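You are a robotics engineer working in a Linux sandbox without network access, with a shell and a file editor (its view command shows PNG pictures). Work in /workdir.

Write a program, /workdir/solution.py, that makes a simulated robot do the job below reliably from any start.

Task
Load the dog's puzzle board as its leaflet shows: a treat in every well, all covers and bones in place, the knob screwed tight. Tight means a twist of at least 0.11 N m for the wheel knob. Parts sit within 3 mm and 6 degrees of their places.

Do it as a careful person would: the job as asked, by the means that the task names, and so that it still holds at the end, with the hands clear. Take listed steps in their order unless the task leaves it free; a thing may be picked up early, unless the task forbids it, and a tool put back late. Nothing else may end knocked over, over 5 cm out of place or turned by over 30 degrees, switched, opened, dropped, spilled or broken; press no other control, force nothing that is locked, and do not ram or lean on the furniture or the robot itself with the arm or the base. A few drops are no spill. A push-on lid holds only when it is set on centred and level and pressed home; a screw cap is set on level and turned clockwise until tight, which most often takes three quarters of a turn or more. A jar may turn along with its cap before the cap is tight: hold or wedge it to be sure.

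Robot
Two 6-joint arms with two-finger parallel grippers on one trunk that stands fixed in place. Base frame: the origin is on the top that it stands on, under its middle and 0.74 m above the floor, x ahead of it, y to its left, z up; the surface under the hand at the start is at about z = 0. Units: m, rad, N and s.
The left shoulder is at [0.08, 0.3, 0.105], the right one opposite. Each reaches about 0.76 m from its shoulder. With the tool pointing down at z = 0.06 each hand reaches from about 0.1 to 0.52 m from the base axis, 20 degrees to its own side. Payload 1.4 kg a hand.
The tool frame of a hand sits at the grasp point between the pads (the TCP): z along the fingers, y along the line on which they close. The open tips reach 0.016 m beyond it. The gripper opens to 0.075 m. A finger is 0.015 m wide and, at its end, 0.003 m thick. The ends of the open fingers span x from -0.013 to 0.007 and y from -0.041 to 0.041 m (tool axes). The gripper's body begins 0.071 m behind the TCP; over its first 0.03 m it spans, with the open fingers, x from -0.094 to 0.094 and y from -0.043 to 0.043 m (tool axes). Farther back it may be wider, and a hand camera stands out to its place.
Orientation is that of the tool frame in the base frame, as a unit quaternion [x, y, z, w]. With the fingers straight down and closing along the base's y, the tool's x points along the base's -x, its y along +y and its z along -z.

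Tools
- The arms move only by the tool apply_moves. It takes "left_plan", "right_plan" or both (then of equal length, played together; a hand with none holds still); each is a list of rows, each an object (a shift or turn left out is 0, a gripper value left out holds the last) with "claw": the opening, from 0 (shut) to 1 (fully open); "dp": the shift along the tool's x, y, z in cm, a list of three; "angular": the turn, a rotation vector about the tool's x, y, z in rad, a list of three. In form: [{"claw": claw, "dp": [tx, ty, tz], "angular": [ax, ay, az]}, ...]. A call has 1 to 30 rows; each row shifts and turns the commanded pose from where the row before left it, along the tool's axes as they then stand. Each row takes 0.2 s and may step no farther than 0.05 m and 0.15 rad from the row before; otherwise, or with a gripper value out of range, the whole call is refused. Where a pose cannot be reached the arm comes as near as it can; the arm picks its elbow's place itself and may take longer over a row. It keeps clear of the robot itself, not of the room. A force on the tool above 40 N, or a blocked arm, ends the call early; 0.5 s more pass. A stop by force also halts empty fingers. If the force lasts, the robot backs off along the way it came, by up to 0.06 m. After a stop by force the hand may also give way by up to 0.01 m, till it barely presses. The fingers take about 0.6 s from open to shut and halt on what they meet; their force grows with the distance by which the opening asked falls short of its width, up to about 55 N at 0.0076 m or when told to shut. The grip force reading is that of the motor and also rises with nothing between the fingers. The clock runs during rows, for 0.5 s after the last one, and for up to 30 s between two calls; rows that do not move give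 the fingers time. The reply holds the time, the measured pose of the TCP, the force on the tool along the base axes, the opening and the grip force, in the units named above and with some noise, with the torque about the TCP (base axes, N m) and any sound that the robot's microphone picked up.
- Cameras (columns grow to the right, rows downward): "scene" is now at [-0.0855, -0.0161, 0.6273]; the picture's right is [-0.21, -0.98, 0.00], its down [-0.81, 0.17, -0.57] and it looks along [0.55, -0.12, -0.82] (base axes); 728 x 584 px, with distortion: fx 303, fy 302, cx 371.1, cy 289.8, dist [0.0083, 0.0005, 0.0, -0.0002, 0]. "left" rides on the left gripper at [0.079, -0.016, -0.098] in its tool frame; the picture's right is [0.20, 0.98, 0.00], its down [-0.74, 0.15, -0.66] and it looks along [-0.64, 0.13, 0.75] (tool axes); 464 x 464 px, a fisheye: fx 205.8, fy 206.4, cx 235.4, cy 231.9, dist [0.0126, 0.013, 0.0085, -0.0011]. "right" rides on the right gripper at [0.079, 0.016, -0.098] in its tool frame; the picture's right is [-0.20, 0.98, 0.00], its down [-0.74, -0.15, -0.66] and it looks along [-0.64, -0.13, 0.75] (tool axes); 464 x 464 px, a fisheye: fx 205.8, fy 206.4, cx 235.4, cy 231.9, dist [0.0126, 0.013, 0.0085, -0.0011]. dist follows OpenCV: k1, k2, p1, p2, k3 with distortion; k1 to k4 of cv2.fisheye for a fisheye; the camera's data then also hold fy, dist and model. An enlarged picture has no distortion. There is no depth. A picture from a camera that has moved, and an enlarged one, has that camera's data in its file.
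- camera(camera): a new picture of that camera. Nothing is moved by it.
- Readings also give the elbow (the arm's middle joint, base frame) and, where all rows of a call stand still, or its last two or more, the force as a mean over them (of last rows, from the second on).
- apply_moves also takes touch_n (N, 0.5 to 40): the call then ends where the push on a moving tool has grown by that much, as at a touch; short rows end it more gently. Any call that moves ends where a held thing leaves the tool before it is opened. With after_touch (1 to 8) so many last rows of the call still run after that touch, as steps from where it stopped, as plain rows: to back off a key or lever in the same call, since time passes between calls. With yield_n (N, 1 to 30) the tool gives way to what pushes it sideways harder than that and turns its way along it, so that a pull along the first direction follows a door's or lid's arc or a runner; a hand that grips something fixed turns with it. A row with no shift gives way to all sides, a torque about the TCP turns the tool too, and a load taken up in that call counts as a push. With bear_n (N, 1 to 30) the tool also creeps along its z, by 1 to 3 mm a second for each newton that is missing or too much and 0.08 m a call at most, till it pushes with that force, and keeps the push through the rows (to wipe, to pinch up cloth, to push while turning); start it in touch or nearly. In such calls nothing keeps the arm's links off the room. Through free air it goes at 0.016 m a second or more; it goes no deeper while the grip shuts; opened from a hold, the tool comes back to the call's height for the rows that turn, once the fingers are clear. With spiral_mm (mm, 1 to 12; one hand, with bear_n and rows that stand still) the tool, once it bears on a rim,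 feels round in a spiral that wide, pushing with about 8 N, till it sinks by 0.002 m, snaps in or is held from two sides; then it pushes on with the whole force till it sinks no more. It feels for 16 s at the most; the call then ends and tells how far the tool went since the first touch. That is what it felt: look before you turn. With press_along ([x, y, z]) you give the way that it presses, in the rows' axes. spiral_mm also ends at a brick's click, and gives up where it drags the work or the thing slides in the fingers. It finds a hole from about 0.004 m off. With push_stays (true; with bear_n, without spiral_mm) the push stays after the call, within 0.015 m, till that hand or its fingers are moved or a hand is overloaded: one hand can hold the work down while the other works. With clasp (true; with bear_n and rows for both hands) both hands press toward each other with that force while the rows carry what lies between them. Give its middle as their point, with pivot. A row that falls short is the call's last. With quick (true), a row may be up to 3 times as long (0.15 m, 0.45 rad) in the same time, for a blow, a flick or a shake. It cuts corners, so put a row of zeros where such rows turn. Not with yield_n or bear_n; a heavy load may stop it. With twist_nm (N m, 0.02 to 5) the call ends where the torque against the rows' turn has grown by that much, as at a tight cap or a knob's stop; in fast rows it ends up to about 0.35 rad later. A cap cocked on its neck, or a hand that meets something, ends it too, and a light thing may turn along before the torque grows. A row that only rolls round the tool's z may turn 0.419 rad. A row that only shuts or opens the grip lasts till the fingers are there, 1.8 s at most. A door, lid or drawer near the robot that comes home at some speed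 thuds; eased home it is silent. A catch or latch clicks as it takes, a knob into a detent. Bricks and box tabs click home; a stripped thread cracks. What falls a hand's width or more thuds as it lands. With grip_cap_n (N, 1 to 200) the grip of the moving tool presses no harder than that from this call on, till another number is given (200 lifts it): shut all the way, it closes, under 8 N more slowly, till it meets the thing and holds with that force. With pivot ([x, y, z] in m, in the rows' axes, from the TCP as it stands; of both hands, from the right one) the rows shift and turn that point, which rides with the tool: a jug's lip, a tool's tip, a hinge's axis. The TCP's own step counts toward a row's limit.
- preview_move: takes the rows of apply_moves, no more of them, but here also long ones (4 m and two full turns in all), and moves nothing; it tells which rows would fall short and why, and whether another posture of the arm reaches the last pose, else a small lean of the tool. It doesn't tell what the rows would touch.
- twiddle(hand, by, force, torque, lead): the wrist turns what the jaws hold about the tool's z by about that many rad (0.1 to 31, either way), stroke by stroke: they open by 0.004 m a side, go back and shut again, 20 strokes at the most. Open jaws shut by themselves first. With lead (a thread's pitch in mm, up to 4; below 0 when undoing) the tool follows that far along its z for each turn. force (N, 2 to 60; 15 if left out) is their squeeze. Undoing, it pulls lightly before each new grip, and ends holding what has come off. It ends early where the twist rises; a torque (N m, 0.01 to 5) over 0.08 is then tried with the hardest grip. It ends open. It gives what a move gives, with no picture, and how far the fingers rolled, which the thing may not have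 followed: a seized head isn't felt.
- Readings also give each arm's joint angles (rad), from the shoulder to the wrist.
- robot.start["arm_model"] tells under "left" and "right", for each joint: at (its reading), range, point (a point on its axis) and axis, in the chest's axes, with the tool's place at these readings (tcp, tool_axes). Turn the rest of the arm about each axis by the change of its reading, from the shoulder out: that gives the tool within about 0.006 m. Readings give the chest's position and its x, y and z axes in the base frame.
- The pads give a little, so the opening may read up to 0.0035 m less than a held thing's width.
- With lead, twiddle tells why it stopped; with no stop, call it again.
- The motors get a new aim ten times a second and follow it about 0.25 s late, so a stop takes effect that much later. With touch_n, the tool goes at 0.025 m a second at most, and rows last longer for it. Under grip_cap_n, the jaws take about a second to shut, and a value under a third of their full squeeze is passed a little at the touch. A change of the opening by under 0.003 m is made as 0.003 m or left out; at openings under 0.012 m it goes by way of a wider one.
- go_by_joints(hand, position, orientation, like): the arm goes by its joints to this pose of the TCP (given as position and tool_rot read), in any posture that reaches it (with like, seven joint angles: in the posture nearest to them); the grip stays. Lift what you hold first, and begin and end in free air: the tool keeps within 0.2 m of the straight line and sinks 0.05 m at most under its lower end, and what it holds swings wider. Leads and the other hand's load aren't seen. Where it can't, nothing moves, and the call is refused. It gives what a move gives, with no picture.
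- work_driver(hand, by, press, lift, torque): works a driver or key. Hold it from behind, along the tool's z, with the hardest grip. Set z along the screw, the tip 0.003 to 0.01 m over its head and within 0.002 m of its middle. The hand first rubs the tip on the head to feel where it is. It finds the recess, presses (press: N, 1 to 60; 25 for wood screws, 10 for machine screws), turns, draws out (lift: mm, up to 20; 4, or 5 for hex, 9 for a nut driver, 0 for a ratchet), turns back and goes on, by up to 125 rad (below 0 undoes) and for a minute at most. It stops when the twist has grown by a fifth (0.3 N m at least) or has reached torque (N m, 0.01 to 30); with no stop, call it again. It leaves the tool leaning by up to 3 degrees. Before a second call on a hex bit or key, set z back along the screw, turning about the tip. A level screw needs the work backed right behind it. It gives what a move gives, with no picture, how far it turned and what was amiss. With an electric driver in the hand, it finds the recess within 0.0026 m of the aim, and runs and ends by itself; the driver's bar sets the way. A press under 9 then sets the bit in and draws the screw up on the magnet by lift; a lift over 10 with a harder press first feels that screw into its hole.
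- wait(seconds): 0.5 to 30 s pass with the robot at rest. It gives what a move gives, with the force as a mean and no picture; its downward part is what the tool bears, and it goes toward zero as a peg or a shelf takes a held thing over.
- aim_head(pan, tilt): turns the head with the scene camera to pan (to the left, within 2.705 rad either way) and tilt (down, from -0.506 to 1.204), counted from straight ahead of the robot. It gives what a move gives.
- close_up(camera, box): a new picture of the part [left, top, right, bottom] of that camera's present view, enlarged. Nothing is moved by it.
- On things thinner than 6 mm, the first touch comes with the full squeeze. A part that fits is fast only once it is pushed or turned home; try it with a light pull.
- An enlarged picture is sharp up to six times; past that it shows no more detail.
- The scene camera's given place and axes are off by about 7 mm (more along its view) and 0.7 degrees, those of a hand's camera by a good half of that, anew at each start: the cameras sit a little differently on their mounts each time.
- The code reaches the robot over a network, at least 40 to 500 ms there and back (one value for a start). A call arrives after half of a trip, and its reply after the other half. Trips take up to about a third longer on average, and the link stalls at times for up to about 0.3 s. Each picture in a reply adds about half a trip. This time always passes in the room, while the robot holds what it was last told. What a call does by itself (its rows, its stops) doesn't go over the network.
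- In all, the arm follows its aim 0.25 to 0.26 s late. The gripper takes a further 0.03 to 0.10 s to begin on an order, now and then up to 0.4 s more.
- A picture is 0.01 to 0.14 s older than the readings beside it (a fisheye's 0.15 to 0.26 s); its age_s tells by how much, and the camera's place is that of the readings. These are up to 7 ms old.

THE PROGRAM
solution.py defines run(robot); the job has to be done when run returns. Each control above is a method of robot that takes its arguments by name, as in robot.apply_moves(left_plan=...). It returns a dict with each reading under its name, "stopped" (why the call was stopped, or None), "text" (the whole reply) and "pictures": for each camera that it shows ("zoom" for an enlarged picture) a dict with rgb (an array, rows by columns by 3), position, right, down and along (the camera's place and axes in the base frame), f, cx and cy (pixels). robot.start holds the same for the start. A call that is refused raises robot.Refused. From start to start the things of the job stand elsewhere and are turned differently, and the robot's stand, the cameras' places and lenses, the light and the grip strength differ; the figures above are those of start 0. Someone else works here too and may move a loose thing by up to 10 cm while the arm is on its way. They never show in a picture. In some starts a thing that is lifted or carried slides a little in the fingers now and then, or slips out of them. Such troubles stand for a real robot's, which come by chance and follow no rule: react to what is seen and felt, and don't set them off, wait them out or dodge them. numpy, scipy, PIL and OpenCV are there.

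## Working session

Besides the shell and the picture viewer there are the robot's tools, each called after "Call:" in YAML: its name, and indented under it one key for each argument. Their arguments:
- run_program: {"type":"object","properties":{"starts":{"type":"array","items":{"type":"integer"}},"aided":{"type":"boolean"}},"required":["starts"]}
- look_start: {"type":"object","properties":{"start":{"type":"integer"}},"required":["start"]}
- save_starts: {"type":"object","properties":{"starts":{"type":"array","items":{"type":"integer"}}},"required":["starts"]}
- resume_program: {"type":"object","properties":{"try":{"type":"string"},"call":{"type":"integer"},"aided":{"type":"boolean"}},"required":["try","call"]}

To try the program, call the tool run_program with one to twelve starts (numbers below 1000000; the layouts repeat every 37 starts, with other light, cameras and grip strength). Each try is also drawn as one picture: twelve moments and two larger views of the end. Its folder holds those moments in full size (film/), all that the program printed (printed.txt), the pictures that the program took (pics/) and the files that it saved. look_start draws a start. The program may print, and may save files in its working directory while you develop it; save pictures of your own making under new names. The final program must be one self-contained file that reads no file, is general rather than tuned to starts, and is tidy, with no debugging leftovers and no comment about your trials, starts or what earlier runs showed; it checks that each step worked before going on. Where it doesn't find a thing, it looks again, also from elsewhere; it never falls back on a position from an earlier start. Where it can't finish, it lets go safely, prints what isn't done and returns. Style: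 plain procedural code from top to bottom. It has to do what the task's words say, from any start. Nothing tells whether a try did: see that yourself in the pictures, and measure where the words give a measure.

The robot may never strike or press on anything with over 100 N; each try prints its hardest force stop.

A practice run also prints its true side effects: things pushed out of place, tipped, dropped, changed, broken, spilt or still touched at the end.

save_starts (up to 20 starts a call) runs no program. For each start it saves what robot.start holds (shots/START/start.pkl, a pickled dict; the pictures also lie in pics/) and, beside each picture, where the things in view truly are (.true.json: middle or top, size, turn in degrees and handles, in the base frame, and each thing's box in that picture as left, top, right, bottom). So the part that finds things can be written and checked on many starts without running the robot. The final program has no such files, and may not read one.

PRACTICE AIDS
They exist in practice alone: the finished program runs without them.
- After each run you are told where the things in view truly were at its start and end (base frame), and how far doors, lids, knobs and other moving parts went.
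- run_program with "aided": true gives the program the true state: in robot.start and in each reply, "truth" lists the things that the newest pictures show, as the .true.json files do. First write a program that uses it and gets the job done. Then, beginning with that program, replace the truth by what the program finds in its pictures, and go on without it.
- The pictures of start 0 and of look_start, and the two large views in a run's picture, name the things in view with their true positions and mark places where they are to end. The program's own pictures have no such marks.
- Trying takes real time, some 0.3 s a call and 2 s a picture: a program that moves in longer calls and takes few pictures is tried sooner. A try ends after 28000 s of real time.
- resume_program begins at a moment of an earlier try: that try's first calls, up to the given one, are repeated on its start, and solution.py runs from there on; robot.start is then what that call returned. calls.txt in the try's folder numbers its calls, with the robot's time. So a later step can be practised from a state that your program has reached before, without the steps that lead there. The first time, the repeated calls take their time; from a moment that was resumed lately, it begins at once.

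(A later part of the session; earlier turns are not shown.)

```bash
cd /workdir && cat src/d_look.py
```

```text
# ---------------------------------------------------------------- looking

def photograph(S, camera, points=None):
    """A camera's picture or, with points, an enlarged one that just holds them."""
    robot = S['robot']
    eye, fingers = S.get('head'), []
    if camera in HANDS:
        tool = tool_now(S, camera)
        eye = tool @ mount(camera, S['errors'][camera])
        leeway = box((-3, 3), (-3, 3), (-3, 3))[:, None] * MM
        fingers = [apply(tool, (finger(side, S['now'][camera + '_grip_width']) + leeway).reshape(-1, 3)) for side in (-1, 1)]
    if points is None:
        raw = robot.camera(camera=camera)['pictures'][camera]
    else:
        lens = S['lenses'][camera]
        size = np.array(lens['rgb'].shape[1::-1])
        uv = project(lens, apply(inv(eye), points))
        half = np.clip((np.ptp(uv, axis=0) / size).max(), 0.14, 0.7) * size / 2
        middle = np.clip((uv.max(0) + uv.min(0)) / 2, half, size - half)
        raw = robot.close_up(camera=camera, box=[int(v) for v in (*(middle - half), *(middle + half))])['pictures']['zoom']
    pic = develop(raw, S['gains'][camera], eye, fingers)
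    if fingers: pic.update(hand=camera, opening=S['now'][camera + '_grip_width'], tool=tool)  #DBG
    S['pics'] = S.get('pics', 0) + 1; pic['n'] = S['pics']  #DBG
    if S['board'] is not None:
        pic['board_pose'] = S['board']
        pic['uncovered'] = 1 - shadow(pic, [apply(part['pose'], solid) for part in S['parts']
                                            for solid in SOLIDS[part['kind']]])
    return pic


def slab(T, half, low, high):
    return apply(T, box((-half[0], half[0]), (-half[1], half[1]), (low, high)))


def move_board(S, T):
    """Notes where the board now lies, and with it all that is in place on it."""
    S['board'] = upright(T[:2, 3], BOARD_TOP, yaw_of(T))
    for part in S['parts']:
        if part['place']:
            part['pose'] = S['board'] @ part['place']['rest']


def best_alignment(pic, guesses, spread, reaches):
    """Of some guesses at the board's pose in the camera, the one that fits best once refined, and how well."""
    best = (None, 0.0)
    for guess in guesses:
        T, fitting, wanted = align([pic], board_edges, guess, guess, spread, np.eye(4), reaches)
        if fitting / max(wanted, 150) > best[1]:
            best = (T, fitting / max(wanted, 150))
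    return best


def board_from_head(S):
    """The board's pose in the head camera's frame, or None."""
    pic = photograph(S, 'scene')
    spots = [spot_slab(pic, 2 * colour(pic, 'board') - colour(pic, 'wood'), BOARD_HALF, BOARD_TOP)]
    for spot in spots + ([S['board']] if S['board'] is not None else []):
        zoom = photograph(S, 'scene', slab(spot, BOARD_HALF + 0.025, -BOARD_TOP, POST_TOP))
        zoom.pop('uncovered', None)
        guesses = [guess for turn in (0, np.pi) for askew in (-3 * DEG, 0, 3 * DEG) for guess in
                   board_guesses(zoom, inv(zoom['pose']) @ spot @ upright((0, 0), 0, turn + askew), 1.5 * DEG, 0.25 * DEG)[:1]]
        T, fit = best_alignment(zoom, guesses, np.array([0.02, 0.02, 0.015, DEG, DEG, 5 * DEG]), (10, 6, 4, 3, 2, 2))
        log('  board from head', fit); keep(S, 'headboard', zoom, board=T)  #DBG
        if fit > 0.5:
            return T
    return None


def board_from_hand(S, pics, near):
    """The board's pose as a hand's pictures show it, truest at the pose near in its frame; or None."""
    eye = pics[0]['pose']
    prior = inv(eye) @ S['board']
    spread = np.array([0.01, 0.01, 1.5 * MM, 0.3 * DEG, 0.3 * DEG, 3 * DEG])
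    T, fitting, wanted = align(pics[:1], board_edges, prior, prior, spread, near, (7, 4, 2.5, 2))
    if fitting < max(0.55 * wanted, 40):
        log('      board search', fitting, wanted)  #DBG
        T, _ = best_alignment(pics[0], board_guesses(pics[0], prior, 7 * DEG, DEG), 2 * spread, (10, 6, 4, 2.5))
        if T is None:
            return None
    T, fitting, wanted = align(pics, board_edges, T, prior, spread, near, (3, 2, 2))
    log('      board', fitting, wanted, untwist(inv(prior @ near) @ T @ near) / np.repeat([MM, DEG], 3))  #DBG
    keep(S, 'handboard', pics[0], board=T)  #DBG
    if fitting < max(0.55 * wanted, 40):
        return None
    move_board(S, eye @ T)
    return eye @ T


def new_part(kind, T):
    return dict(kind=kind, pose=T, place=None, grip=None)


def identify(S, camera, sort, xy, z):
    """The part of a sort that a camera sees near xy at height z, upright, fallen over or askew; or None.

    To count as fallen it has to fit clearly better, unless it is known to lie so."""
    known = [part['kind'] for part in loose_ones(S, sort) if distance(xy, part['pose'][:2, 3]) < 2 * PARTS[sort]['radius']]
    zoom = photograph(S, camera, np.vstack([envelope(kind, upright(xy, z), 12 * MM) for kind in [sort] + known]))
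    poses, fits = {}, {}

    def merit(kind):
        return fits[kind] - 0.12 * (kind in FALLS and kind not in known)

    for kind in PARTS:
        if sort_of(kind) == sort and (sort == 'knob' or all(merit(other) < 0.85 for other in fits)):
            T, fit = fit_standing(zoom, kind, xy, z)
            poses[kind], fits[kind] = upright(T[:2, 3], T[2, 3], yaw_of(T)), fit
            log('    spot', kind, camera, xy / MM, z / MM, 'fit', fit, versus(S, kind, T)); keep(S, 'spot', zoom, kind=kind, T=T, fit=fit, xy=xy, z=z) if kind == sort or fit > 0.45 else None  #DBG
    if sort == 'knob':
        del fits['knob' if hollow(zoom, poses['knob on its head']) else 'knob on its head']
    best = max(fits, key=merit)
    if z > TRAY_FLOOR or sort != 'treat' and ground(S, xy[None], PARTS[sort]['radius'])[0] > 0:
        for kind in [best] if fits[best] > CLOSE_FIT else [kind for kind in fits if kind == sort or fits[kind] > 0.3]:
            T = poses[kind]
            guesses = [upright(at, z, yaw_of(T) + turn) for at in (xy, T[:2, 3]) for turn in np.array([0, 20, -20]) * DEG]
            poses[kind], fits[kind] = fit_askew(zoom, kind, guesses, T, fits[kind])
            if poses[kind] is not T: log('    askew', kind, camera, fits[kind], lean_of(poses[kind]) / DEG, versus(S, kind, poses[kind])); keep(S, 'spot', zoom, kind=kind, T=poses[kind], fit=fits[kind], xy=xy, z=z)  #DBG
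        best = max(fits, key=merit)
    return new_part(best, poses[best]) if merit(best) > GOOD_FIT else None


def loose_parts(S, camera, pic, sort, near, count, reach=None):
    """Up to count loose parts of a sort that a picture shows, within reach of the place near."""
    radius = PARTS[sort]['radius']
    xs, ys = (MAP_X, MAP_Y) if reach is None else [(at - reach - radius, at + reach + radius) for at in near]
    spots = []
    for level in (0.0, BOARD_TOP):
        for score, xy in spot_parts(pic, sort, level, xs, ys):
            on_board = (abs(local(S['board'], xy)) < BOARD_HALF).all()
            z = ground(S, xy[None], 0.5 * radius)[0]
            z = z if on_board or z <= TRAY_RIM else 0.0
            taken = any(part['place'] and part['kind'] == sort and distance(xy, part['pose'][:2, 3]) < 1.3 * radius
                        for part in S['parts'])
            if on_board == (level > 0) and not taken:
                on_tray = sort == 'treat' and (z > 0 or on_board)
                spots.append((score + 0.5 * on_tray - distance(xy, near) * (0.4 if reach is None else 6), xy, z))
    found = []
    for _, xy, z in sorted(spots, key=lambda spot: -spot[0])[:count + 4]:
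        if len(found) < count and all(distance(xy, other['pose'][:2, 3]) > radius for other in found):
            part = identify(S, camera, sort, xy, z)
            if part and not any(is_same(part, other) for other in found):
                found.append(part)
    return found


def is_same(part, other):
    """Whether two sightings are of one and the same part."""
    sort = sort_of(part['kind'])
    return sort_of(other['kind']) == sort and apart(part['pose'], other['pose']) < 1.4 * PARTS[sort]['radius']


def forget(S, part):
    """Strikes a part that isn't where it was from the list."""
    S['parts'] = [other for other in S['parts'] if other is not part]


def loose_ones(S, sort):
    return [part for part in S['parts'] if sort_of(part['kind']) == sort and not part['place']]


def missing(S, sort):
    """How many parts of a sort are not accounted for."""
    return max(PARTS[sort]['count'] - sum(sort_of(part['kind']) == sort for part in S['parts']), 0)


def map_clutter(S, pic):
    """Maps how deep each spot of the table lies inside anything that is no thing of the job."""
    known = [slab(S['board'], BOARD_HALF + 5 * MM, -BOARD_TOP, 0), slab(S['tray'], TRAY_HALF + 10 * MM, 0, TRAY_RIM)]
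    known += [envelope(part['kind'], part['pose'], 5 * MM) for part in S['parts']]
    bare, places = from_above(pic, np.maximum(colour(pic, 'table'), shadow(pic, known)), 0.0, MAP_CELL)
    strange = cv2.morphologyEx(np.uint8(bare < 0.5), cv2.MORPH_CLOSE, np.ones((3, 3)))
    strange = cv2.morphologyEx(strange, cv2.MORPH_OPEN, np.ones((3, 3))) > 0
    sideways = places[0, :, 1]
    open_top = sideways[(~strange)[(places[:, 0, 0] > 0.2) & (places[:, 0, 0] < 0.55)].mean(0) > 0.25]
    S['walls'] = (min(open_top.min(), -0.385), max(open_top.max(), 0.385))
    regions = ndimage.label(~strange)[0]
    strange |= np.bincount(regions.ravel())[regions] * MAP_CELL ** 2 < 0.03
    strange &= (places[..., 0] > 0.17) | (abs(places[..., 1]) > 0.38)
    S['clutter'] = (ndimage.distance_transform_edt(strange) - ndimage.distance_transform_edt(~strange)) * MAP_CELL
    log('  walls', S['walls']); keep(S, 'map', pic, clutter=S['clutter'], known=known)  #DBG


def survey(S, trusted=None):
    """Looks over the table with the head camera; the part trusted has just been seen from nearer."""
    if S['out']:
        park(S, S['out'])
    T = board_from_head(S)
    if T is None and S['board'] is None:
        raise Unfinished('the board was not found')
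    if T is not None:
        move_board(S, S['head'] @ T)
    pic = photograph(S, 'scene')
    S['tray'] = raised(spot_slab(pic, colour(pic, 'bone'), TRAY_HALF, TRAY_RIM), -TRAY_RIM)
    log('  survey board', versus(S, 'board', S['board']), 'tray', S['tray'][:2, 3] / MM, yaw_of(S['tray']) / DEG)  #DBG
    S['parts'] = [part for part in S['parts'] if part['place'] or part is S['held'] or part is trusted]
    for sort in SORTS:
        count = missing(S, sort)
        again = [part for part in loose_ones(S, sort) if part is trusted]
        if count:
            found = loose_parts(S, 'scene', pic, sort, S['board'][:2, 3], count + len(again))
            S['parts'] += [part for part in found if not any(is_same(part, other) for other in again)][:count]
    map_clutter(S, pic)
    log('  survey found', {kind: sum(p['kind'] == kind for p in S['parts']) for kind in PARTS if kind in SORTS or any(p['kind'] == kind for p in S['parts'])})  #DBG


def search(S, sort):
    """Looks for the missing parts of a sort with each hand, all over its reach."""
    for hand in HANDS:
        for swing in np.array([0, -35, -70, 35, 70]) * DEG * SIDE[hand]:
            for radius in (0.22, 0.42):
                T = pose(rz(swing) @ ry(np.pi - 10 * DEG), FOOT[hand] + rz(swing) @ [radius, 0, 0.09])
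                if missing(S, sort) and strain(S, hand, T[None], FULL_OPENING, 0)[0] < 3:
                    travel(S, hand, joints_for(S, hand, T), FULL_OPENING)
                    known = loose_ones(S, sort)
                    found = loose_parts(S, hand, photograph(S, hand), sort, T[:2, 3], len(known) + 1, 0.2)
                    S['parts'] += [part for part in found if not any(is_same(part, other) for other in known)]


# ---------------------------------------------------------------- looking at a place

def same_way(kind, T, like):
    """The pose T of a part, turned by whole periods so as to lie nearest to the pose like."""
    return turned(T, wrap(yaw_of(T) - yaw_of(like), PARTS[kind]['period']) + yaw_of(like) - yaw_of(T))


def near(S, part, place):
    """Whether a part lies on a place of its kind, or on the way into it."""
    return (part['kind'] == place['kind'] and part['pose'][2, 3] > TRAY_RIM
            and min(apart(part['pose'], S['board'] @ T) for T in place['way']) < PARTS[part['kind']]['radius'])


def filled(S, place):
    return any(part['place'] is place for part in S['parts'])


def sits(kind, T, rest):
    """Whether a part at the pose T lies as it does at the pose rest."""
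    off = untwist(inv(rest) @ same_way(kind, T, rest))
    if kind == 'treat':
        return np.hypot(*off[:2]) < WELL_RADIUS - PARTS[kind]['radius'] + 1.5 * MM and off[2] < 4 * MM
    return np.hypot(*off[:2]) < 2.2 * MM and abs(off[2]) < 2.2 * MM and np.linalg.norm(off[3:]) < 4 * DEG


def lying(S, camera, place):
    """The pose, in the board's frame, of the part that a camera sees on a place or on the way into it; or None."""
    kind, rest = place['kind'], place['rest']
    zoom = photograph(S, camera, np.vstack([envelope(kind, S['board'] @ T, 10 * MM) for T in place['way']]))
    board = S['board'] if camera == 'scene' else board_from_hand(S, [photograph(S, camera), zoom], rest)
    if board is None:
        return None
    zoom['board_pose'] = board
    spread = np.array([5 * MM, 5 * MM, 0.3 * MM, 0.3 * DEG, 0.3 * DEG, 10 * DEG if PARTS[kind]['period'] else 0.01 * DEG])
    T, fit = fit_part(zoom, kind, [board @ rest], spread, slack=4 * MM)
    neighbours = [apply(board @ part['place']['rest'], solid) for part in S['parts'] for solid in SOLIDS[part['kind']]
                  if part['place'] and part['place'] is not place and part['kind'] != 'treat']
    if kind in ('cup', 'slider') and covers(zoom, kind, board @ rest, neighbours):
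        along = (inv(board @ rest) @ T)[1, 3] if kind == 'slider' and fit > CLOSE_FIT else 0.0
        log('     covers', fit, untwist(inv(board @ rest) @ T) / np.repeat([MM, DEG], 3))  #DBG
        T, fit = board @ rest @ shift(0, min(along, 0.0), 0), 1.0
    short_of = place['way'][::4] + [raised(place['release'], h) for h in np.linspace(0, place['lift'], 4)]
    T, fit = fit_askew(zoom, kind, [board @ guess for guess in short_of], T, fit)
    log('     check', camera, place['name'], fit, untwist(inv(board @ rest) @ T) / np.repeat([MM, DEG], 3), versus(S, kind, T)); keep(S, 'check', zoom, kind=kind, T=T, fit=fit, prior=board @ rest)  #DBG
    return inv(board) @ T if fit > GOOD_FIT else None


def inspect(S, camera, place):
    """Looks at a place and lists the part that lies there, as in place if it sits right. Gives that part, or None."""
    kind = place['kind']
    T = lying(S, camera, place)
    S['parts'] = [part for part in S['parts'] if not near(S, part, place)]
    if T is None:
        return None
    part = new_part(kind, S['board'] @ T)
    S['parts'].append(part)
    if sits(kind, T, place['rest']) and (kind != 'knob' or S['tight']):
        part['place'] = place
    if not part['place']: log('   NOT SEATED', place['name'])  #DBG
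    return part


def look_at(S, place):
    """Takes either hand over a place, turned a new way each time, and inspects it from there."""
    tools = (S['board'] @ raised(place['rest'], LOOK + RECESS) @ GRIPS[place['kind']]).reshape(-1, 4, 4)
    costs = np.array([strain(S, hand, tools, FULL_OPENING, 0) for hand in HANDS])
    costs += np.pi - np.arccos(tools[:, 2, 2]) + S['dice'].uniform(0, 0.5, costs.shape)
    side, k = np.unravel_index(costs.argmin(), costs.shape)
    if np.isfinite(costs[side, k]) and travel(S, HANDS[side], above(S, HANDS[side], tools[k], 0), FULL_OPENING):
        inspect(S, HANDS[side], place)


# ---------------------------------------------------------------- learning the arms' errors

def viewpoints(S, hand, count):
    """Safe and widely different postures in which the hand's camera has a good view of the board."""
    dice = S['dice']
    tools = np.array([pose(rz(yaw) @ ry(np.pi - 25 * DEG * tilt) @ rx(15 * DEG * side),
                           [*(S['board'][:2, 3] + 0.3 * np.array([x, y])), 0.145 + 0.02 * z])
                      for yaw, (x, y, z, tilt, side) in zip(dice.uniform(-np.pi, np.pi, 4000), dice.uniform(-1, 1, (4000, 5)))])
    tools = tools[joint_room(backward(hand, tools)) > 0.12]
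    tools = tools[strain(S, hand, raised(tools, -0.04), FULL_OPENING, 0.04) < 1.2]
    seen = spread_out(np.linalg.inv(tools @ mount(hand, ERRORS_MEAN)), apply(S['board'], BOARD_POINTS[::5]))
    away = np.linalg.norm(seen, axis=2)
    clear = (seen[..., 2] > 0.6 * away) & (seen[..., 1] < 0.1 * away)
    view = (clear * ramp(away, 0.45, 0.25)).mean(1)
    postures = backward(hand, tools[np.argsort(-view)[:max(len(view) // 3, count)]])
    chosen = list(postures[:1])
    while 0 < len(chosen) < min(count, len(postures)):
        gaps = np.linalg.norm((postures[:, None] - np.array(chosen)) * [1.5, 1, 1, 1.5, 3, 0.7], axis=2).min(1)
        chosen.append(postures[gaps.argmax()])
    log('  viewpoints', hand, len(view), np.sort(view)[[-1, -max(len(view) // 3, 1)]])  #DBG
    return chosen


def fit_errors(S, hands, views):
    """Finds the errors of these arms, and the board's place, that best explain the views."""
    board = S['board']
    size = len(ERRORS_MEAN)

    def unpack(x):
        errors = {hand: ERRORS_MEAN + ERRORS_SPREAD * x[3 + k * size:3 + (k + 1) * size] for k, hand in enumerate(hands)}
        return errors, board @ upright(0.01 * x[:2], 0, DEG * x[2])

    def misfits(x):
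        errors, placed = unpack(x)
        gaps = np.array([untwist(inv(placed @ eye) @ true_tool(hand, errors[hand], q, load) @ mount(hand, errors[hand]))
                         for hand, q, load, eye in views]) / np.repeat([0.5 * MM, 0.12 * DEG], 3)
        return gaps / (1 + (gaps ** 2).mean(1, keepdims=True) / 9) ** 0.25

    start = np.concatenate([np.zeros(3)] + [(S['errors'][hand] - ERRORS_MEAN) / ERRORS_SPREAD for hand in hands])
    x = least_squares(lambda x: np.r_[x, misfits(x).ravel()], start, method='lm', ftol=1e-3).x
    errors, placed = unpack(x)
    S['errors'].update(errors)
    move_board(S, placed)
    return np.sqrt((misfits(x) ** 2).mean(1))


def board_views(S, hand):
    """Looks at the board from many postures, learning on the way. Stops early if it is missed twice running."""
    views, missed = [], 0
    for posture in viewpoints(S, hand, 14):
        travel(S, hand, np.clip(posture - S['errors'][hand][:6], JOINT_LOW, JOINT_HIGH), FULL_OPENING)
        pic = photograph(S, hand)
        guesses = board_guesses(pic, inv(pic['pose']) @ S['board'], (10 if len(views) < 3 else 5) * DEG, DEG)
        T, fit = best_alignment(pic, guesses, np.repeat([0.03, 5 * DEG], 3), (14, 10, 7, 5, 3, 2, 2))
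        log('   view', hand, posture, 'fit', fit, T is not None and untwist(inv(S['board'] @ inv(T)) @ pic['pose']) / np.repeat([MM, DEG], 3)); keep(S, 'calib', pic, board=T)  #DBG
        missed = 0 if fit > 0.6 else missed + 1
        if not missed:
            q = joints_now(S, hand)
            views.append((hand, q, loads(hand, q), inv(T)))
            fit_errors(S, [hand], views)
        if len(views) == 10 or missed == 2:
            break
    park(S, hand)
    return views


def calibrate(S):
    """Learns each arm's errors from views of the board, and the head camera's from the board's place."""
    views = {}
    seen = board_from_head(S)
    for _ in range(7):
        hand = next(hand for hand in HANDS if hand not in views)
        S['errors'][hand] = ERRORS_MEAN.copy()
        views[hand] = board_views(S, hand)
        before, seen = seen, board_from_head(S)
        corners = [slab(T, BOARD_HALF, 0, 0)[:, :2] for T in (before, seen) if T is not None]
        if len(corners) < 2 or abs(corners[0] - corners[1]).max() > 3 * MM:
            views = {}
            survey(S)
        elif len(views[hand]) < 6:
            del views[hand]
            move_board(S, S['head'] @ seen)
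        elif len(views) == len(HANDS):
            misfit = fit_errors(S, HANDS, views['left'] + views['right'])
            log('  calibrated', misfit, versus(S, 'board', S['board'])); [log('   ', h, S['errors'][h][:6] / DEG, S['errors'][h][17:20] / MM) for h in HANDS]  #DBG
            S['head'] = S['board'] @ inv(seen)
            return
    raise Unfinished('the hand cameras could not measure the board')
```

```bash
cd /workdir && sed -n 1,360p src/e_task.py
```

```text
# ---------------------------------------------------------------- planning

TILTS = np.array([0, 8, -8, 16, -16, 23, -23, 29, -29, 35, -35]) * DEG
STEEP_TILTS = np.array([25, -25, 33, -33, 40, -40, 46, -46]) * DEG
TURN_STEP = 10 * DEG
TURNS = np.arange(36) * TURN_STEP
LOOK = 45 * MM
FINGER_GAP = 7 * MM
PAD = np.array([-1 * MM, 0, FINGER_END - 4 * MM])


def places():
    """Where the parts go, in the leaflet's order and the board's frame.

    A part is lined up to within play at lift over release, lowered to release, and takes its way to rest."""
    def place(kind, name, xy, z, play, hover=3 * MM, rest=None):
        release = upright(xy, z)
        rest = release if rest is None else rest
        way = list(np.linspace(release, rest, int(np.linalg.norm(rest - release) / (2 * MM)) + 1))
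        return dict(kind=kind, name=name, release=release, way=way, rest=rest, lift=hover - z, play=play)

    found = [place('treat', f'treat {k + 1}', well, (0 if k < 3 else -RECESS) - 1 * MM, 1.2 * MM,
                   rest=upright(well, -depth)) for k, (well, depth) in enumerate(WELLS)]
    found.append(place('wheel', 'wheel', POST, 0.0, 0.35 * MM, POST_TOP + 2.5 * MM))
    found.append(place('knob', 'knob', POST, KNOB_ON, 0.4 * MM, POST_TOP + 2.5 * MM, upright(POST, KNOB_HOME)))
    found += [place('cup', f'cup {k + 1}', seat, -RECESS, 0.35 * MM) for k, seat in enumerate(SEATS)]
    found += [place('slider', f'slider {k + 1}', (x, TRACK_MOUTH), -RECESS, 0.45 * MM, rest=upright((x, TRACK_END), -RECESS))
              for k, x in enumerate(TRACKS)]
    found += [place('bone', f'bone {k + 1}', (x, TRACK_MOUTH), -RECESS, 0.6 * MM) for k, x in enumerate(TRACKS)]
    return found


def grips(kind):
    """The tool's poses in a part's frame with which it may be gripped, by tilt and by turn."""
    table = np.zeros((len(TILTS), len(TURNS), 4, 4))
    for i, tilt in enumerate(TILTS):
        height = PARTS[kind]['tip'] + 4 * MM * np.cos(tilt) + 7 * MM * abs(np.sin(tilt))
        for k, turn in enumerate(TURNS):
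            R = rz(turn) @ ry(np.pi - tilt)
            pad = [0, -15 * MM * np.sin(turn) if kind == 'bone' else 0, height]
            table[i, k] = pose(R, pad - R @ PAD)
    return table


GRIPS = {kind: grips(kind) for kind in PARTS}


def grip_width(kind, grip):
    """What the fingers hold; a bone is taken end to end or across the two lobes at one end."""
    return 39 * MM if kind == 'bone' and abs(grip[0, 1]) > 0.7 else PARTS[kind]['width']


def like_turns(kind):
    """The turns, in steps, that leave a part the same."""
    return np.arange(0, len(TURNS), max(round(PARTS[kind]['period'] / TURN_STEP), 1))


def clearing(kind):
    """How far the fingers rise from their grip on a part until they are clear of it."""
    return PARTS[kind]['height'] - PARTS[kind]['tip'] + 4 * MM


def grip_strain(S, hand, part, T, gap=FINGER_GAP, rise=0.0):
    """The strain of each grip on a part at the pose T, by tilt and by turn."""
    kind = part['kind']
    cost = strain(S, hand, (T @ GRIPS[kind]).reshape(-1, 4, 4), PARTS[kind]['width'] + 2 * gap,
                  max(rise, clearing(kind)), part)
    cost = cost.reshape(len(TILTS), len(TURNS))
    if kind == 'bone':
        cost += np.where(abs(np.sin(2 * TURNS)) > 0.01, np.inf, 1.5 * abs(np.sin(TURNS)))
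    if kind in FALLS and PARTS[kind]['period']:
        cost += np.where(abs(np.sin(TURNS)) > 0.01, np.inf, 0)
    return cost


def place_strain(S, hand, part, place):
    """The strain of each grip at a place, with all that has to be done there.

    A slider is best held across its track, where it has little play: that way it can't swing in the fingers."""
    cost = grip_strain(S, hand, part, S['board'] @ place['release'], 3 * MM, place['lift'])
    if part['kind'] == 'slider':
        cost = np.maximum(cost, grip_strain(S, hand, part, S['board'] @ place['rest'], 3 * MM)) + 2 * np.cos(TURNS) ** 2
    if part['kind'] == 'knob':
        cost = np.max([np.roll(cost, k, 1) for k in range(7)], 0)
    return cost


def best_grip(kind, taking, giving):
    """The least strain of a carry between two poses with these strains, and the grip that has it."""
    total = taking + np.min([np.roll(giving, -k, 1) for k in like_turns(kind)], 0) + (TILTS[:, None] / (14 * DEG)) ** 2
    i, k = np.unravel_index(total.argmin(), total.shape)
    return total[i, k], GRIPS[kind][i, k]


def free_spots(S, part):
    """Level, empty places where a part can be set down for a while, those amid the arms first."""
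    shape = PARTS[part['kind']]
    if sort_of(part['kind']) == 'treat':
        xy = apply(S['board'], box(np.arange(-145, 150, 10), np.arange(-65, 66, 13), [0]) * MM)[:, :2]
        z, room = BOARD_TOP, shape['radius'] + 3 * MM
    else:
        xy = box(np.arange(0.15, 0.5, 0.02), np.arange(-0.44, 0.45, 0.02), [0])[:, :2]
        z, room = 0.0, shape['radius'] + (35 * MM if part['kind'] in FALLS else 20 * MM)
    around = xy[:, None] + np.vstack([ring(r, count=16) for r in np.linspace(0, room, 4)])[:, :2]
    free = (abs(skyline(S, around, 0.0, part) - z) < 0.5 * MM).all(1)
    free &= sample(S['clutter'], ((around - [MAP_X[0], MAP_Y[0]]) / MAP_CELL)[..., ::-1]).max(1) < 0
    xy = xy[free]
    spots = []
    for k in np.argsort(distance(xy, (0.2, 0.0))):
        if len(spots) < 12 and all(distance(xy[k], T[:2, 3]) > (0.03 if z else 0.07) for T in spots):
            spots.append(upright(xy[k], z))
    return spots


def tippings(hand, kind, grip):
    """For each steep tilt, the tool's pose over a spot when a fallen part in this grip is let go, and its price.

    The part should then be near its next stance and fall little. One that is on its head goes onto its side first."""
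    held = inv(grip)
    points, extra = hand_points(hand, PARTS[kind]['width'])
    tools, prices = [], []
    for tilt in STEEP_TILTS:
        R = ry(np.pi - tilt)
        touching = -((apply(held, np.vstack(SOLIDS[kind])) - PAD) @ R[2]).min()
        height = max(touching, (extra - (points - PAD) @ R[2]).max())
        lean = lean_of(R @ (held @ PARTS[kind]['lie'])[:3, :3]) - (0 if PARTS[kind]['period'] else np.pi / 2)
        tools.append(pose(R, [0, 0, height + 2.5 * MM] - R @ PAD))
        prices.append((lean / (12 * DEG)) ** 2 + ((height - touching) / (8 * MM)) ** 2)
    return np.array(tools), np.array(prices)


def plan(S, part, place):
    """The strain, hand and grip of the best way to a place, and the spot of a stop on the way if it needs one.

    For a fallen part it is the best way to right it."""
    kind = part['kind']
    taking = {hand: grip_strain(S, hand, part, part['pose']) for hand in HANDS}
    if kind in FALLS:
        giving = np.array([[tippings(HANDS[0], kind, grip)[1].min() for grip in row] for row in GRIPS[kind]])
        costs = np.array([taking[hand] + giving + (TILTS[:, None] / (30 * DEG)) ** 2 for hand in HANDS])
        side, i, k = np.unravel_index(costs.argmin(), costs.shape)
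        return costs[side, i, k], GRIPS[kind][i, k], HANDS[side], None
    giving = {hand: place_strain(S, hand, part, place) for hand in HANDS}
    best = min(((*best_grip(kind, taking[hand], giving[hand]), hand, None) for hand in HANDS), key=lambda way: way[0])
    stop_price = 3.0 + 3.0 * part.get('stops', 0)
    for spot in free_spots(S, part) if best[0] > stop_price else []:
        tables = None
        for k in range(0, round(PARTS[kind]['period'] / TURN_STEP) or 1, 3):
            if tables is None or kind == 'bone':
                there = {hand: grip_strain(S, hand, part, turned(spot, TURNS[k])) for hand in HANDS}
                tables = there
            else:
                there = {hand: np.roll(tables[hand], -k, 1) for hand in HANDS}
            onward = min(best_grip(kind, there[hand], giving[hand])[0] for hand in HANDS)
            for hand in HANDS:
                cost, grip = best_grip(kind, taking[hand], there[hand])
                if cost + onward + stop_price < best[0]:
                    best = (cost + onward + stop_price, grip, hand, turned(spot, TURNS[k]))
    return best


def choose(S, place):
    """The loose part to take next, with its plan: one that lies on the place first, then one that has strayed."""
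    loose = loose_ones(S, place['kind'])
    if not loose:
        raise Unfinished(f'no loose {place["kind"]} was found')
    strayed = [part for part in loose if part['pose'][2, 3] > TRAY_RIM or part['kind'] in FALLS]
    there = [part for part in loose if near(S, part, place)]
    for group in [there] if there else [strayed, loose[:3], loose]:
        ways = [(*plan(S, part, place), part) for part in group]
        cost, grip, hand, spot, part = min(ways, key=lambda way: way[0], default=[np.inf] * 5)
        if np.isfinite(cost):
            log('  plan', part['kind'], hand, cost, 'tilt', (np.pi - lean_of(grip)) / DEG, 'turn', np.arctan2(-grip[0, 1], grip[1, 1]) / DEG, 'from', part['pose'][:3, 3] / MM, 'via', spot is not None and spot[:3, 3] / MM)  #DBG
            return part, hand, grip, spot
    raise Unfinished(f'the {place["kind"]} is out of reach')


def best_turn(S, hand, part, poses):
    """Of the turns that leave the held part the same, the one that suits the hand best at these poses; or None."""
    turns = TURNS[like_turns(part['kind'])]
    opening = part['width'] + 6 * MM
    cost = np.max([strain(S, hand, np.array([turned(T, turn) @ part['grip'] for turn in turns]), opening,
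                          clearing(part['kind']), part, 0.4)
                   for T in poses], 0)
    cost = cost + 0.02 * np.array([abs(wrap(yaw_of(poses[0]) + turn - yaw_of(part['pose']))) for turn in turns])
    return turns[cost.argmin()] if np.isfinite(cost.min()) else None


# ---------------------------------------------------------------- picking up and setting down

def withdraw(S, hand, rise):
    """Lifts the tool straight up by rise, and on to the height from which it looks."""
    tool = tool_now(S, hand)
    path = [joints_for(S, hand, raised(tool, share * rise)) for share in (0.15, 0.4, 0.7, 1.0)]
    path = list(np.clip(path, JOINT_LOW, JOINT_HIGH))
    follow(S, hand, path + list(np.linspace(path[-1], above(S, hand, tool, LOOK), 3)[1:]))


def find_again(S, hand, part):
    """Measures a loose part from above. Tells whether it still lies about where it was last seen."""
    kind, expected = part['kind'], part['pose']
    found = identify(S, hand, sort_of(kind), expected[:2, 3], max(expected[2, 3], 0)) if kind in FALLS else None
    if found is None:
        found = next(iter(loose_parts(S, hand, photograph(S, hand), sort_of(kind), expected[:2, 3], 1, 0.13)), None)
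    if found is None:
        forget(S, part)
        return False
    part['kind'] = found['kind']
    part['pose'] = same_way(part['kind'], found['pose'], expected)
    if (part['kind'] != kind or apart(part['pose'], expected) > 15 * MM
            or abs(wrap(yaw_of(part['pose']) - yaw_of(expected))) > 10 * DEG):
        log('   MOVED', kind, (part['pose'][:3, 3] - expected[:3, 3]) / MM)  #DBG
        survey(S, part)
        return False
    return True


def take_hold(S, hand, part, grip):
    """Measures a part from close by and grips it. Tells whether it is held; if not, the hand has drawn back."""
    kind, seen = part['kind'], part['pose']
    part['width'] = grip_width(kind, grip)
    straight(S, hand, raised(seen @ grip, clearing(kind)), opening=part['width'] + 2 * FINGER_GAP)
    zoom = photograph(S, hand, envelope(kind, seen, 8 * MM))
    spread = np.array([0.01, 0.01, 1 * MM, 0.2 * DEG, 0.2 * DEG, 10 * DEG if PARTS[kind]['period'] else 1e-3])
    T, fit = fit_part(zoom, kind, [seen], spread, slack=5 * MM)
    log('    near look', fit, (T[:3, 3] - seen[:3, 3]) / MM, versus(S, kind, T)); keep(S, 'near', zoom, kind=kind, T=T, fit=fit)  #DBG
    if fit > GOOD_FIT:
        settle(S, hand, T @ grip, 1 * MM, 3)
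        miss = untwist(inv(T @ grip) @ tool_now(S, hand))
        if np.hypot(*miss[:2]) < 3 * MM and abs(miss[2]) < 5 * MM:
            width = jaws(S, hand, 0, PARTS[kind]['force'])
            log('    gripped', width / MM, S['now'][hand + '_gripper_force'])  #DBG
            if abs(width - part['width'] + 1 * MM) < 4.5 * MM:
                centred = inv(tool_now(S, hand)) @ T
                centred[1, 3] = 0
                part['grip'] = inv(centred)
                S['held'] = part
                return holding(S, hand)
            jaws(S, hand, part['width'] + 2 * FINGER_GAP)
    log('   NO GRIP', kind)  #DBG
    S['shunned'][hand].append(seen @ grip)
    withdraw(S, hand, clearing(kind))
    return False


def holding(S, hand):
    """Whether the part is still in the fingers; one that has slipped out is no longer known."""
    part = S['held']
    if part is None:
        return False
    part['pose'] = tool_now(S, hand) @ inv(part['grip'])
    if S['now'][hand + '_grip_width'] > 0.6 * part['width']:
        return True
    log('   LOST', part['kind'], S['now'][hand + '_grip_width'], part['pose'][:3, 3] / MM)  #DBG
    S['held'] = None
    forget(S, part)
    return False


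def measure_held(S, hand, zoom, least=0.0):
    """Finds how the part sits in the fingers; a swing of less than least is put down to the picture."""
    part = S['held']
    kind, tool = part['kind'], tool_now(S, hand)
    prior = tool @ inv(part['grip'])
    pivot = part['grip'] @ shift(*PAD)
    spin = 3 * DEG if PARTS[kind]['period'] else 0.01 * DEG
    spread = np.array([1.5 * MM, 1.5 * MM, 0.5 * MM, 0.4 * DEG, 1 * DEG, spin])
    T, fit = fit_part(zoom, kind, [prior], spread, pivot, 3 * MM)
    if fit < CLOSE_FIT:
        for slid in np.array([0, 3, 6, -3]) * MM:
            for swung in np.array([0, 5, -5, 10, -10, 16, -16]) * DEG:
                guess = prior @ pivot @ twist([0, 0, slid, 0, swung, 0]) @ inv(pivot)
                other, other_fit = fit_part(zoom, kind, [guess], spread * [2, 1, 3, 1, 3, 1], pivot, 4 * MM)
                if other_fit > fit + 0.1:
                    T, fit = other, other_fit
            if fit > CLOSE_FIT:
                break
        log('      held search')  #DBG
    log('      held', fit, untwist(inv(prior @ pivot) @ T @ pivot) / np.repeat([MM, DEG], 3)); keep(S, 'held', zoom, kind=kind, T=T, fit=fit, prior=prior)  #DBG
    part['pose'] = T if fit > GOOD_FIT and lean_of(inv(prior) @ T) >= least else prior
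    part['grip'] = inv(part['pose']) @ tool


def let_go(S, hand, gap=3 * MM):
    """Opens the fingers a little and lifts them clear."""
    part = S['held']
    part['pose'] = tool_now(S, hand) @ inv(part['grip'])
    S['held'] = None
    jaws(S, hand, part['width'] + 2 * gap)
    withdraw(S, hand, clearing(part['kind']))


def lower_to(S, hand, tool):
    """Lowers the hand to a pose. Tells whether it got there with the part still in its fingers."""
    if holding(S, hand):
        settle(S, hand, tool, 2 * MM, 2)
    return holding(S, hand) and np.linalg.norm((tool_now(S, hand) - tool)[:3, 3]) < 8 * MM


def set_down(S, hand, spot):
    """Sets the held part down on a free spot. Tells whether the hand is then empty."""
    part = S['held']
    turn = best_turn(S, hand, part, [spot])
    if turn is not None:
        spot = turned(spot, turn)
        travel(S, hand, above(S, hand, spot @ part['grip'], 25 * MM))
        if holding(S, hand):
            measure_held(S, hand, photograph(S, hand, envelope(part['kind'], part['pose'], 10 * MM)))
        if lower_to(S, hand, spot @ part['grip']):
            let_go(S, hand, 5 * MM)
            part['pose'] = upright(part['pose'][:2, 3], spot[2, 3], yaw_of(part['pose']))
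            part['stops'] = part.get('stops', 0) + 1
    return S['held'] is None


def stand_up(S, hand):
    """Tips the fallen part in the fingers toward upright, low over a free spot, and lets it go there."""
    part = S['held']
    kind = part['kind']
    overs, prices = tippings(hand, kind, part['grip'])
    tools = np.reshape([turned(spot, yaw) @ overs for spot in free_spots(S, part) for yaw in TURNS[::3]], (-1, 4, 4))
    costs = np.resize(prices, len(tools)) + strain(S, hand, tools, part['width'] + 2 * FINGER_GAP, clearing(kind), part)
    if np.isfinite(costs).any():
        tool = tools[costs.argmin()]
        log('   stand up', kind, costs.min(), 'at', tool[:3, 3] / MM, 'lean', lean_of(tool @ inv(part['grip']) @ PARTS[kind]['lie']) / DEG, 'tilt', 180 - lean_of(tool) / DEG)  #DBG
        travel(S, hand, above(S, hand, tool, 30 * MM))
        if lower_to(S, hand, tool):
            let_go(S, hand, FINGER_GAP)
            forget(S, part)


def put_aside(S, hand):
    """Frees the hand by setting what it holds on any free spot or, failing that, on what lies under it."""
    if holding(S, hand):
        part = S['held']
        if not any(set_down(S, hand, turned(spot, yaw)) for spot in free_spots(S, part) for yaw in TURNS[::9]):
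            below = skyline(S, part['pose'][None, :2, 3], PARTS[part['kind']]['radius'], part)[0]
            straight(S, hand, raised(tool_now(S, hand), below - part['pose'][2, 3]))
            let_go(S, hand)
            forget(S, part)


# ---------------------------------------------------------------- fitting a part in

def sight(S, hand, target, least=0.0):
    """Measures board and held part in one view. Gives the board's pose and how the part lies against target in it."""
    part = S['held']
    both = np.vstack([envelope(part['kind'], T, 8 * MM) for T in (part['pose'], S['board'] @ target)])
    pics = [photograph(S, hand), photograph(S, hand, both)]
    board = board_from_hand(S, pics, target)
    if board is None:
        return None, None
    pics[1]['board_pose'] = board
    measure_held(S, hand, pics[1], least)
    miss = untwist(inv(board @ target) @ part['pose'])
    log('     miss', miss / np.repeat([MM, DEG], 3))  #DBG
    return board, miss


def line_up(S, hand, over, play):
```

```bash
cd /workdir && sed -n 361,700p src/e_task.py
```

```text
    """Brings the held part to a pose in the board's frame. Gives the board's pose as last seen, or None."""
    part = S['held']
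    board = None
    for look in range(8):
        if not holding(S, hand):
            return None
        board, miss = sight(S, hand, over)
        if board is None:
            return None
        aside = np.hypot(*miss[:2])
        if aside < play * (1 + look / 5) and abs(miss[2]) < 2.5 * MM and np.linalg.norm(miss[3:]) < 1.5 * DEG:
            break
        if aside > 12 * MM:
            travel(S, hand, above(S, hand, board @ over @ part['grip'], 15 * MM))
        elif not settle(S, hand, board @ over @ part['grip'], play):
            return None
    return board


def sink(S, hand, board, target, enough):
    """Pushes the held part lightly down to a pose in the board's frame, nudging and wiggling it off a rim.

    Tells whether it is seen to end upright and less than enough above that pose. Down in its track a
    slider's outline runs into the dark gap beside it, so there only a plain swing in the fingers is believed."""
    part = S['held']
    nudge = np.zeros(2)
    for push, wiggle in np.array([(6, 0), (8, 1.5), (9, 3), (9, 3)]) * MM:
        deep = raised(board @ target, -push) @ part['grip']
        path = [deep]
        if wiggle:
            aside = shift(*(tool_now(S, hand) - deep)[:2, 3] + nudge, 0) @ deep
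            path = [raised(aside, push - 2 * MM), aside] + [shift(*point) @ deep for point in ring(wiggle, count=8)] + path
        press(S, hand, path)
        if not holding(S, hand):
            return False
        board, miss = sight(S, hand, target, 7 * DEG if part['kind'] == 'slider' else 0.0)
        if board is None:
            return False
        level = np.linalg.norm(miss[3:]) < 4 * DEG
        if level and miss[2] < 0.7 * min(enough, 4 * MM):
            return True
        nudge = (board @ target)[:2, :2] @ (30 * MM * np.array([miss[4], -miss[3]]) - 2 * miss[:2])
        nudge *= min(1, 7 * MM / np.linalg.norm(nudge))
    return miss[2] < enough and (level or part['kind'] == 'wheel')


def fit_in(S, hand, place):
    """Carries the held part to its place and lowers it in. Tells whether it went in."""
    part = S['held']
    kind = part['kind']
    poses = [place['release']]
    if kind == 'slider':
        poses.append(place['rest'])
    if kind == 'knob':
        poses += [turned(place['release'], -turn) for turn in TURNS[1:7]]
    for _ in range(4):
        turn = best_turn(S, hand, part, [S['board'] @ T for T in poses]) if holding(S, hand) else None
        if turn is None:
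            return False
        target = turned(place['release'], turn)
        over = raised(target, place['lift'])
        miss = untwist(inv(S['board'] @ over) @ part['pose'])
        if np.hypot(*miss[:2]) > 10 * MM or abs(miss[5]) > 5 * DEG:
            travel(S, hand, above(S, hand, S['board'] @ over @ part['grip'], 15 * MM))
        board = line_up(S, hand, over, place['play'])
        if not holding(S, hand):
            return False
        if board is None:
            survey(S)
        elif kind == 'treat':
            settle(S, hand, board @ target @ part['grip'], 1.5 * MM, 3)
            return holding(S, hand)
        elif sink(S, hand, board, target, {'wheel': POST_TOP - 8 * MM, 'knob': 2.6 * MM}.get(kind, 4 * MM)):
            return True
        elif holding(S, hand):
            log('   STUCK', place['name'])  #DBG
            straight(S, hand, raised(tool_now(S, hand), (board @ over - part['pose'])[2, 3] + 5 * MM))
    return False


def caught(S, part, place):
    """Whether a part has gone so far into its place that it has to be taken on and can't be lifted."""
    T = inv(S['board']) @ part['pose']
    x, y, z = (T - place['release'])[:3, 3]
    if part['kind'] == 'slider':
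        return abs(x) < 5 * MM and z < 7 * MM and 6 * MM < y < 0.06 or sits('slider', T, place['release'])
    return part['kind'] == 'knob' and np.hypot(x, y) < 5 * MM and z < 3 * MM


def slide(S, hand, goal):
    """Slides the held slider along its track to y = goal, in steps too short to shove the board.

    Tells whether it got there."""
    start = tool_now(S, hand)
    way = goal - local(S['board'], (start @ inv(S['held']['grip']))[:2, 3])[1]
    along = np.sign(way) * S['board'][:3, 1]
    gone, stalls = 0.0, 0
    while gone < abs(way) - 0.5 * MM and stalls < 2:
        press(S, hand, [shift(*along * min(gone + 11 * MM, abs(way) + 6 * MM)) @ raised(start, -1 * MM)], 4 * MM)
        before, gone = gone, (tool_now(S, hand) - start)[:3, 3] @ along
        stalls = stalls + 1 if gone < before + 1.5 * MM else 0
    log('     slid', gone / MM, 'of', way / MM)  #DBG
    return gone > abs(way) - 3 * MM


def push_home(S, hand):
    """Lets the held slider drop flat and pushes it under the rails; if it jams, it is drawn back."""
    jaws(S, hand, PARTS['slider']['width'] + 4 * MM)
    jaws(S, hand, 0, 8)
    if not slide(S, hand, TRACK_END):
        slide(S, hand, TRACK_MOUTH)


def stroke_yaws(S, hand, yaw):
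    """The held knob's yaws in the board's frame, clockwise, on the longest stroke through yaw that the hand can make."""
    part = S['held']
    yaws = yaw - np.arange(-40, 41) * 5 * DEG
    tools = np.array([S['board'] @ upright(POST, KNOB_HOME, a) @ part['grip'] for a in yaws])
    cost = strain(S, hand, tools, part['width'] + 2 * FINGER_GAP, KNOB_ON - KNOB_HOME, part, 0.8)
    runs = ndimage.label((cost < min(cost[40], 5) + 2.5) | (yaws == yaws[40]))[0]
    return yaws[runs == runs[40]]


def turn_knob(S, hand, tools, limit=None):
    """Turns the knob through a list of tool poses. Gives how many were passed and the twist against the last.

    With a limit it goes step by step and stops where the twist reaches that; else a rise of the twist ends it."""
    path = [joints_for(S, hand, T) for T in tools]
    aim = None
    for steps in [path] if limit is None else [[q] for q in path]:
        ran = follow(S, hand, steps, aim=aim, twist_nm=TIGHT if limit is None else 3 * TIGHT)
        aim = steps[-1] if ran else None
        felt = S['now'][hand + '_moment'][2]
        if limit is not None and (felt >= limit or not ran):
            break
    passed = 1 + int(np.argmin([abs(q - joints_now(S, hand)).max() for q in path]))
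    if aim is not None:
        follow(S, hand, [joints_now(S, hand)], aim=aim)
    return passed, felt


def screw_on(S, hand):
    """Turns the knob, held on the post, clockwise stroke by stroke. Tells whether it got tight."""
    part = S['held']
    start = inv(S['board']) @ part['pose']
    yaw = yaw_of(start)
    yaws = stroke_yaws(S, hand, yaw)
    stroke = yaws[yaws < yaw - DEG]
    turns, idle, limit = 0.0, [0.05], None

    def tool_at(yaw, push=0.0):
        height = max(min(start[2, 3], KNOB_ON) - THREAD_PITCH * turns, KNOB_HOME)
        return S['board'] @ upright(POST, height - push, yaw) @ part['grip']

    for _ in range(70 if len(yaws) > 6 else 0):
        if len(stroke):
            passed, felt = turn_knob(S, hand, [tool_at(a, 2 * MM) for a in stroke], limit)
            turns += passed * 5 / 360
            log('     stroke', passed * 5, 'of', len(stroke) * 5, 'turns', turns, 'felt', felt, limit, S['now'][hand + '_contact_force'], versus(S, 'knob', tool_now(S, hand) @ inv(part['grip'])))  #DBG
            yaw = stroke[passed - 1]
            if limit is not None and felt >= limit:
                return True
            limit = np.median(idle) + TIGHT if passed < len(stroke) - 1 or felt > np.median(idle) + 0.5 * TIGHT else None
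            idle.append(np.clip(felt, 0, 0.15))
        if turns > 11:
            break
        jaws(S, hand, part['width'] + 2 * FINGER_GAP)
        follow(S, hand, [joints_for(S, hand, tool_at(a)) for a in yaws[yaws > yaw - DEG][::-1]])
        board_from_hand(S, [photograph(S, hand)], upright(POST, KNOB_HOME))
        settle(S, hand, tool_at(yaws[0]), 1 * MM, 3)
        if abs(jaws(S, hand, 0, PARTS['knob']['force']) - part['width']) > 4 * MM:
            break
        stroke = yaws[1:] if limit is None else yaws[1:13]
    return False


def spin_wheel(S, place, part):
    """Turns the wheel, which spins under its knob, toward its place by shutting the fingers round one of its ribs."""
    yaw = yaw_of(inv(S['board']) @ part['pose'])
    step = np.clip(-yaw, -15 * DEG, 15 * DEG)
    opening = RIB_WIDTH + 2 * (RIB_RADIUS * abs(np.tan(step)) + FINGER_GAP)
    pinches = np.reshape([upright(POST, -1 * MM, yaw + step + spoke) @ shift(RIB_RADIUS, 0, 0) @ GRIPS['wheel'][:, ::18]
                          for spoke in SPOKES], (-1, 4, 4))
    costs = np.array([strain(S, hand, S['board'] @ pinches, opening, 15 * MM, part) for hand in HANDS])
    costs += ((np.pi - np.arccos(pinches[:, 2, 2])) / (14 * DEG)) ** 2
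    side, k = np.unravel_index(costs.argmin(), costs.shape)
    hand, pinch = HANDS[side], pinches[k]
    log('   spin wheel', hand, yaw / DEG, costs.min())  #DBG
    if not np.isfinite(costs.min()):
        raise Unfinished('the ribs of the wheel are out of reach')
    if travel(S, hand, above(S, hand, S['board'] @ pinch, LOOK), opening):
        for height in (15 * MM, 0.0):
            board = board_from_hand(S, [photograph(S, hand)], pinch)
            if board is None or not settle(S, hand, raised(board @ pinch, height), 0.5 * MM):
                break
        else:
            jaws(S, hand, 0, 6)
            log('    pinched', S['now'][hand + '_grip_width'] / MM)  #DBG
            jaws(S, hand, opening)
    withdraw(S, hand, 15 * MM)
    inspect(S, hand, place)


# ---------------------------------------------------------------- the job

def attempt(S, place):
    """One go at a place: fetches a part or takes up the one that lies there, fits it in and inspects it."""
    kind = place['kind']
    part, hand, grip, spot = choose(S, place)
    expected = part['pose']
    if not travel(S, hand, above(S, hand, expected @ grip, LOOK), FULL_OPENING):
        forget(S, part)
        return
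    if near(S, part, place):
        part = inspect(S, hand, place)
        if part is None or part['place']:
            return
        part['pose'] = same_way(kind, part['pose'], expected)
    elif not find_again(S, hand, part):
        return
    begun = caught(S, part, place)
    if not take_hold(S, hand, part, grip):
        return
    if not begun:
        withdraw(S, hand, clearing(part['kind']))
        if part['kind'] in FALLS and holding(S, hand):
            stand_up(S, hand)
        if spot is not None and holding(S, hand):
            set_down(S, hand, spot)
        if part['kind'] in FALLS or spot is not None or not fit_in(S, hand, place):
            put_aside(S, hand)
            return
    if kind == 'slider':
        push_home(S, hand)
    if kind == 'knob':
        S['tight'] = screw_on(S, hand)
    let_go(S, hand)
    inspect(S, hand, place)


def load(S, place):
    """Puts a part in its place and makes sure of it, looking and trying again where that goes wrong."""
    kind = place['kind']
    for _ in range(12):
        checkpoint(S, place['name'])  #DBG
        if missing(S, kind):
            survey(S)
            inspect(S, 'scene', place)
        if missing(S, kind):
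            look_at(S, place)
            search(S, kind)
        spun = [part for part in loose_ones(S, kind) if kind == 'wheel' and S['tight']]
        if spun:
            spin_wheel(S, place, spun[0])
        elif not filled(S, place):
            attempt(S, place)
        if filled(S, place):
            return
    raise Unfinished(f'the {place["name"]} would not go in')


def audit(S, stage):
    """Looks over some places once more, from the head and in doubt from nearer, and puts right what is amiss."""
    for _ in range(3):
        checkpoint(S, 'audit')  #DBG
        survey(S)
        for place in stage:
            inspect(S, 'scene', place)
        for place in stage:
            if not filled(S, place):
                look_at(S, place)
        amiss = [place for place in stage if not filled(S, place)]
        if not amiss:
            return
        for place in amiss:
            load(S, place)


def prepare(S):
    """Clears the head camera's view, finds the things and learns the arms' errors."""
    if RESUME: return  #DBG
    robot = S['robot']
    S['lenses'] = robot.start['pictures']
    S['gains'] = {camera: cast_gains(raw) for camera, raw in S['lenses'].items()}
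    for hand in HANDS:
        park(S, hand)
    order(S, 'aim_head', pan=0.0, tilt=1.0)
    S['head'] = given_pose(robot.camera(camera='scene')['pictures']['scene'])
    survey(S)
    calibrate(S)
    survey(S)


def run(robot):
    S = dict(robot=robot, now=robot.start, errors={hand: ERRORS_MEAN.copy() for hand in HANDS}, places=places(),
             shunned={hand: [] for hand in HANDS}, board=None, parts=[], held=None, out=None, tight=False,
             dice=np.random.default_rng(0))
    if RESUME: resumed(S)  #DBG
    trouble = 'not seen to sit right'
    try:
        prepare(S)
        for stage in (S['places'][:len(WELLS)], S['places'][len(WELLS):]):
            if RESUME and stage[0]['kind'] == 'treat' and filled(S, S['places'][7]): continue  #DBG
            for place in stage:
                if RESUME and filled(S, place): continue  #DBG
                load(S, place)
            audit(S, stage)
    except (Unfinished, robot.Refused) as reason:
        trouble = reason
    if S['out']:
        put_aside(S, S['out'])
        park(S, S['out'])
    undone = [place['name'] for place in S['places'] if not filled(S, place)]
    if undone:
        log('UNFINISHED', undone, trouble)  #DBG
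        print(f'Not done: {", ".join(undone)} ({trouble}).')
    log('END', S['now']['time_s'], time.process_time())  #DBG
```

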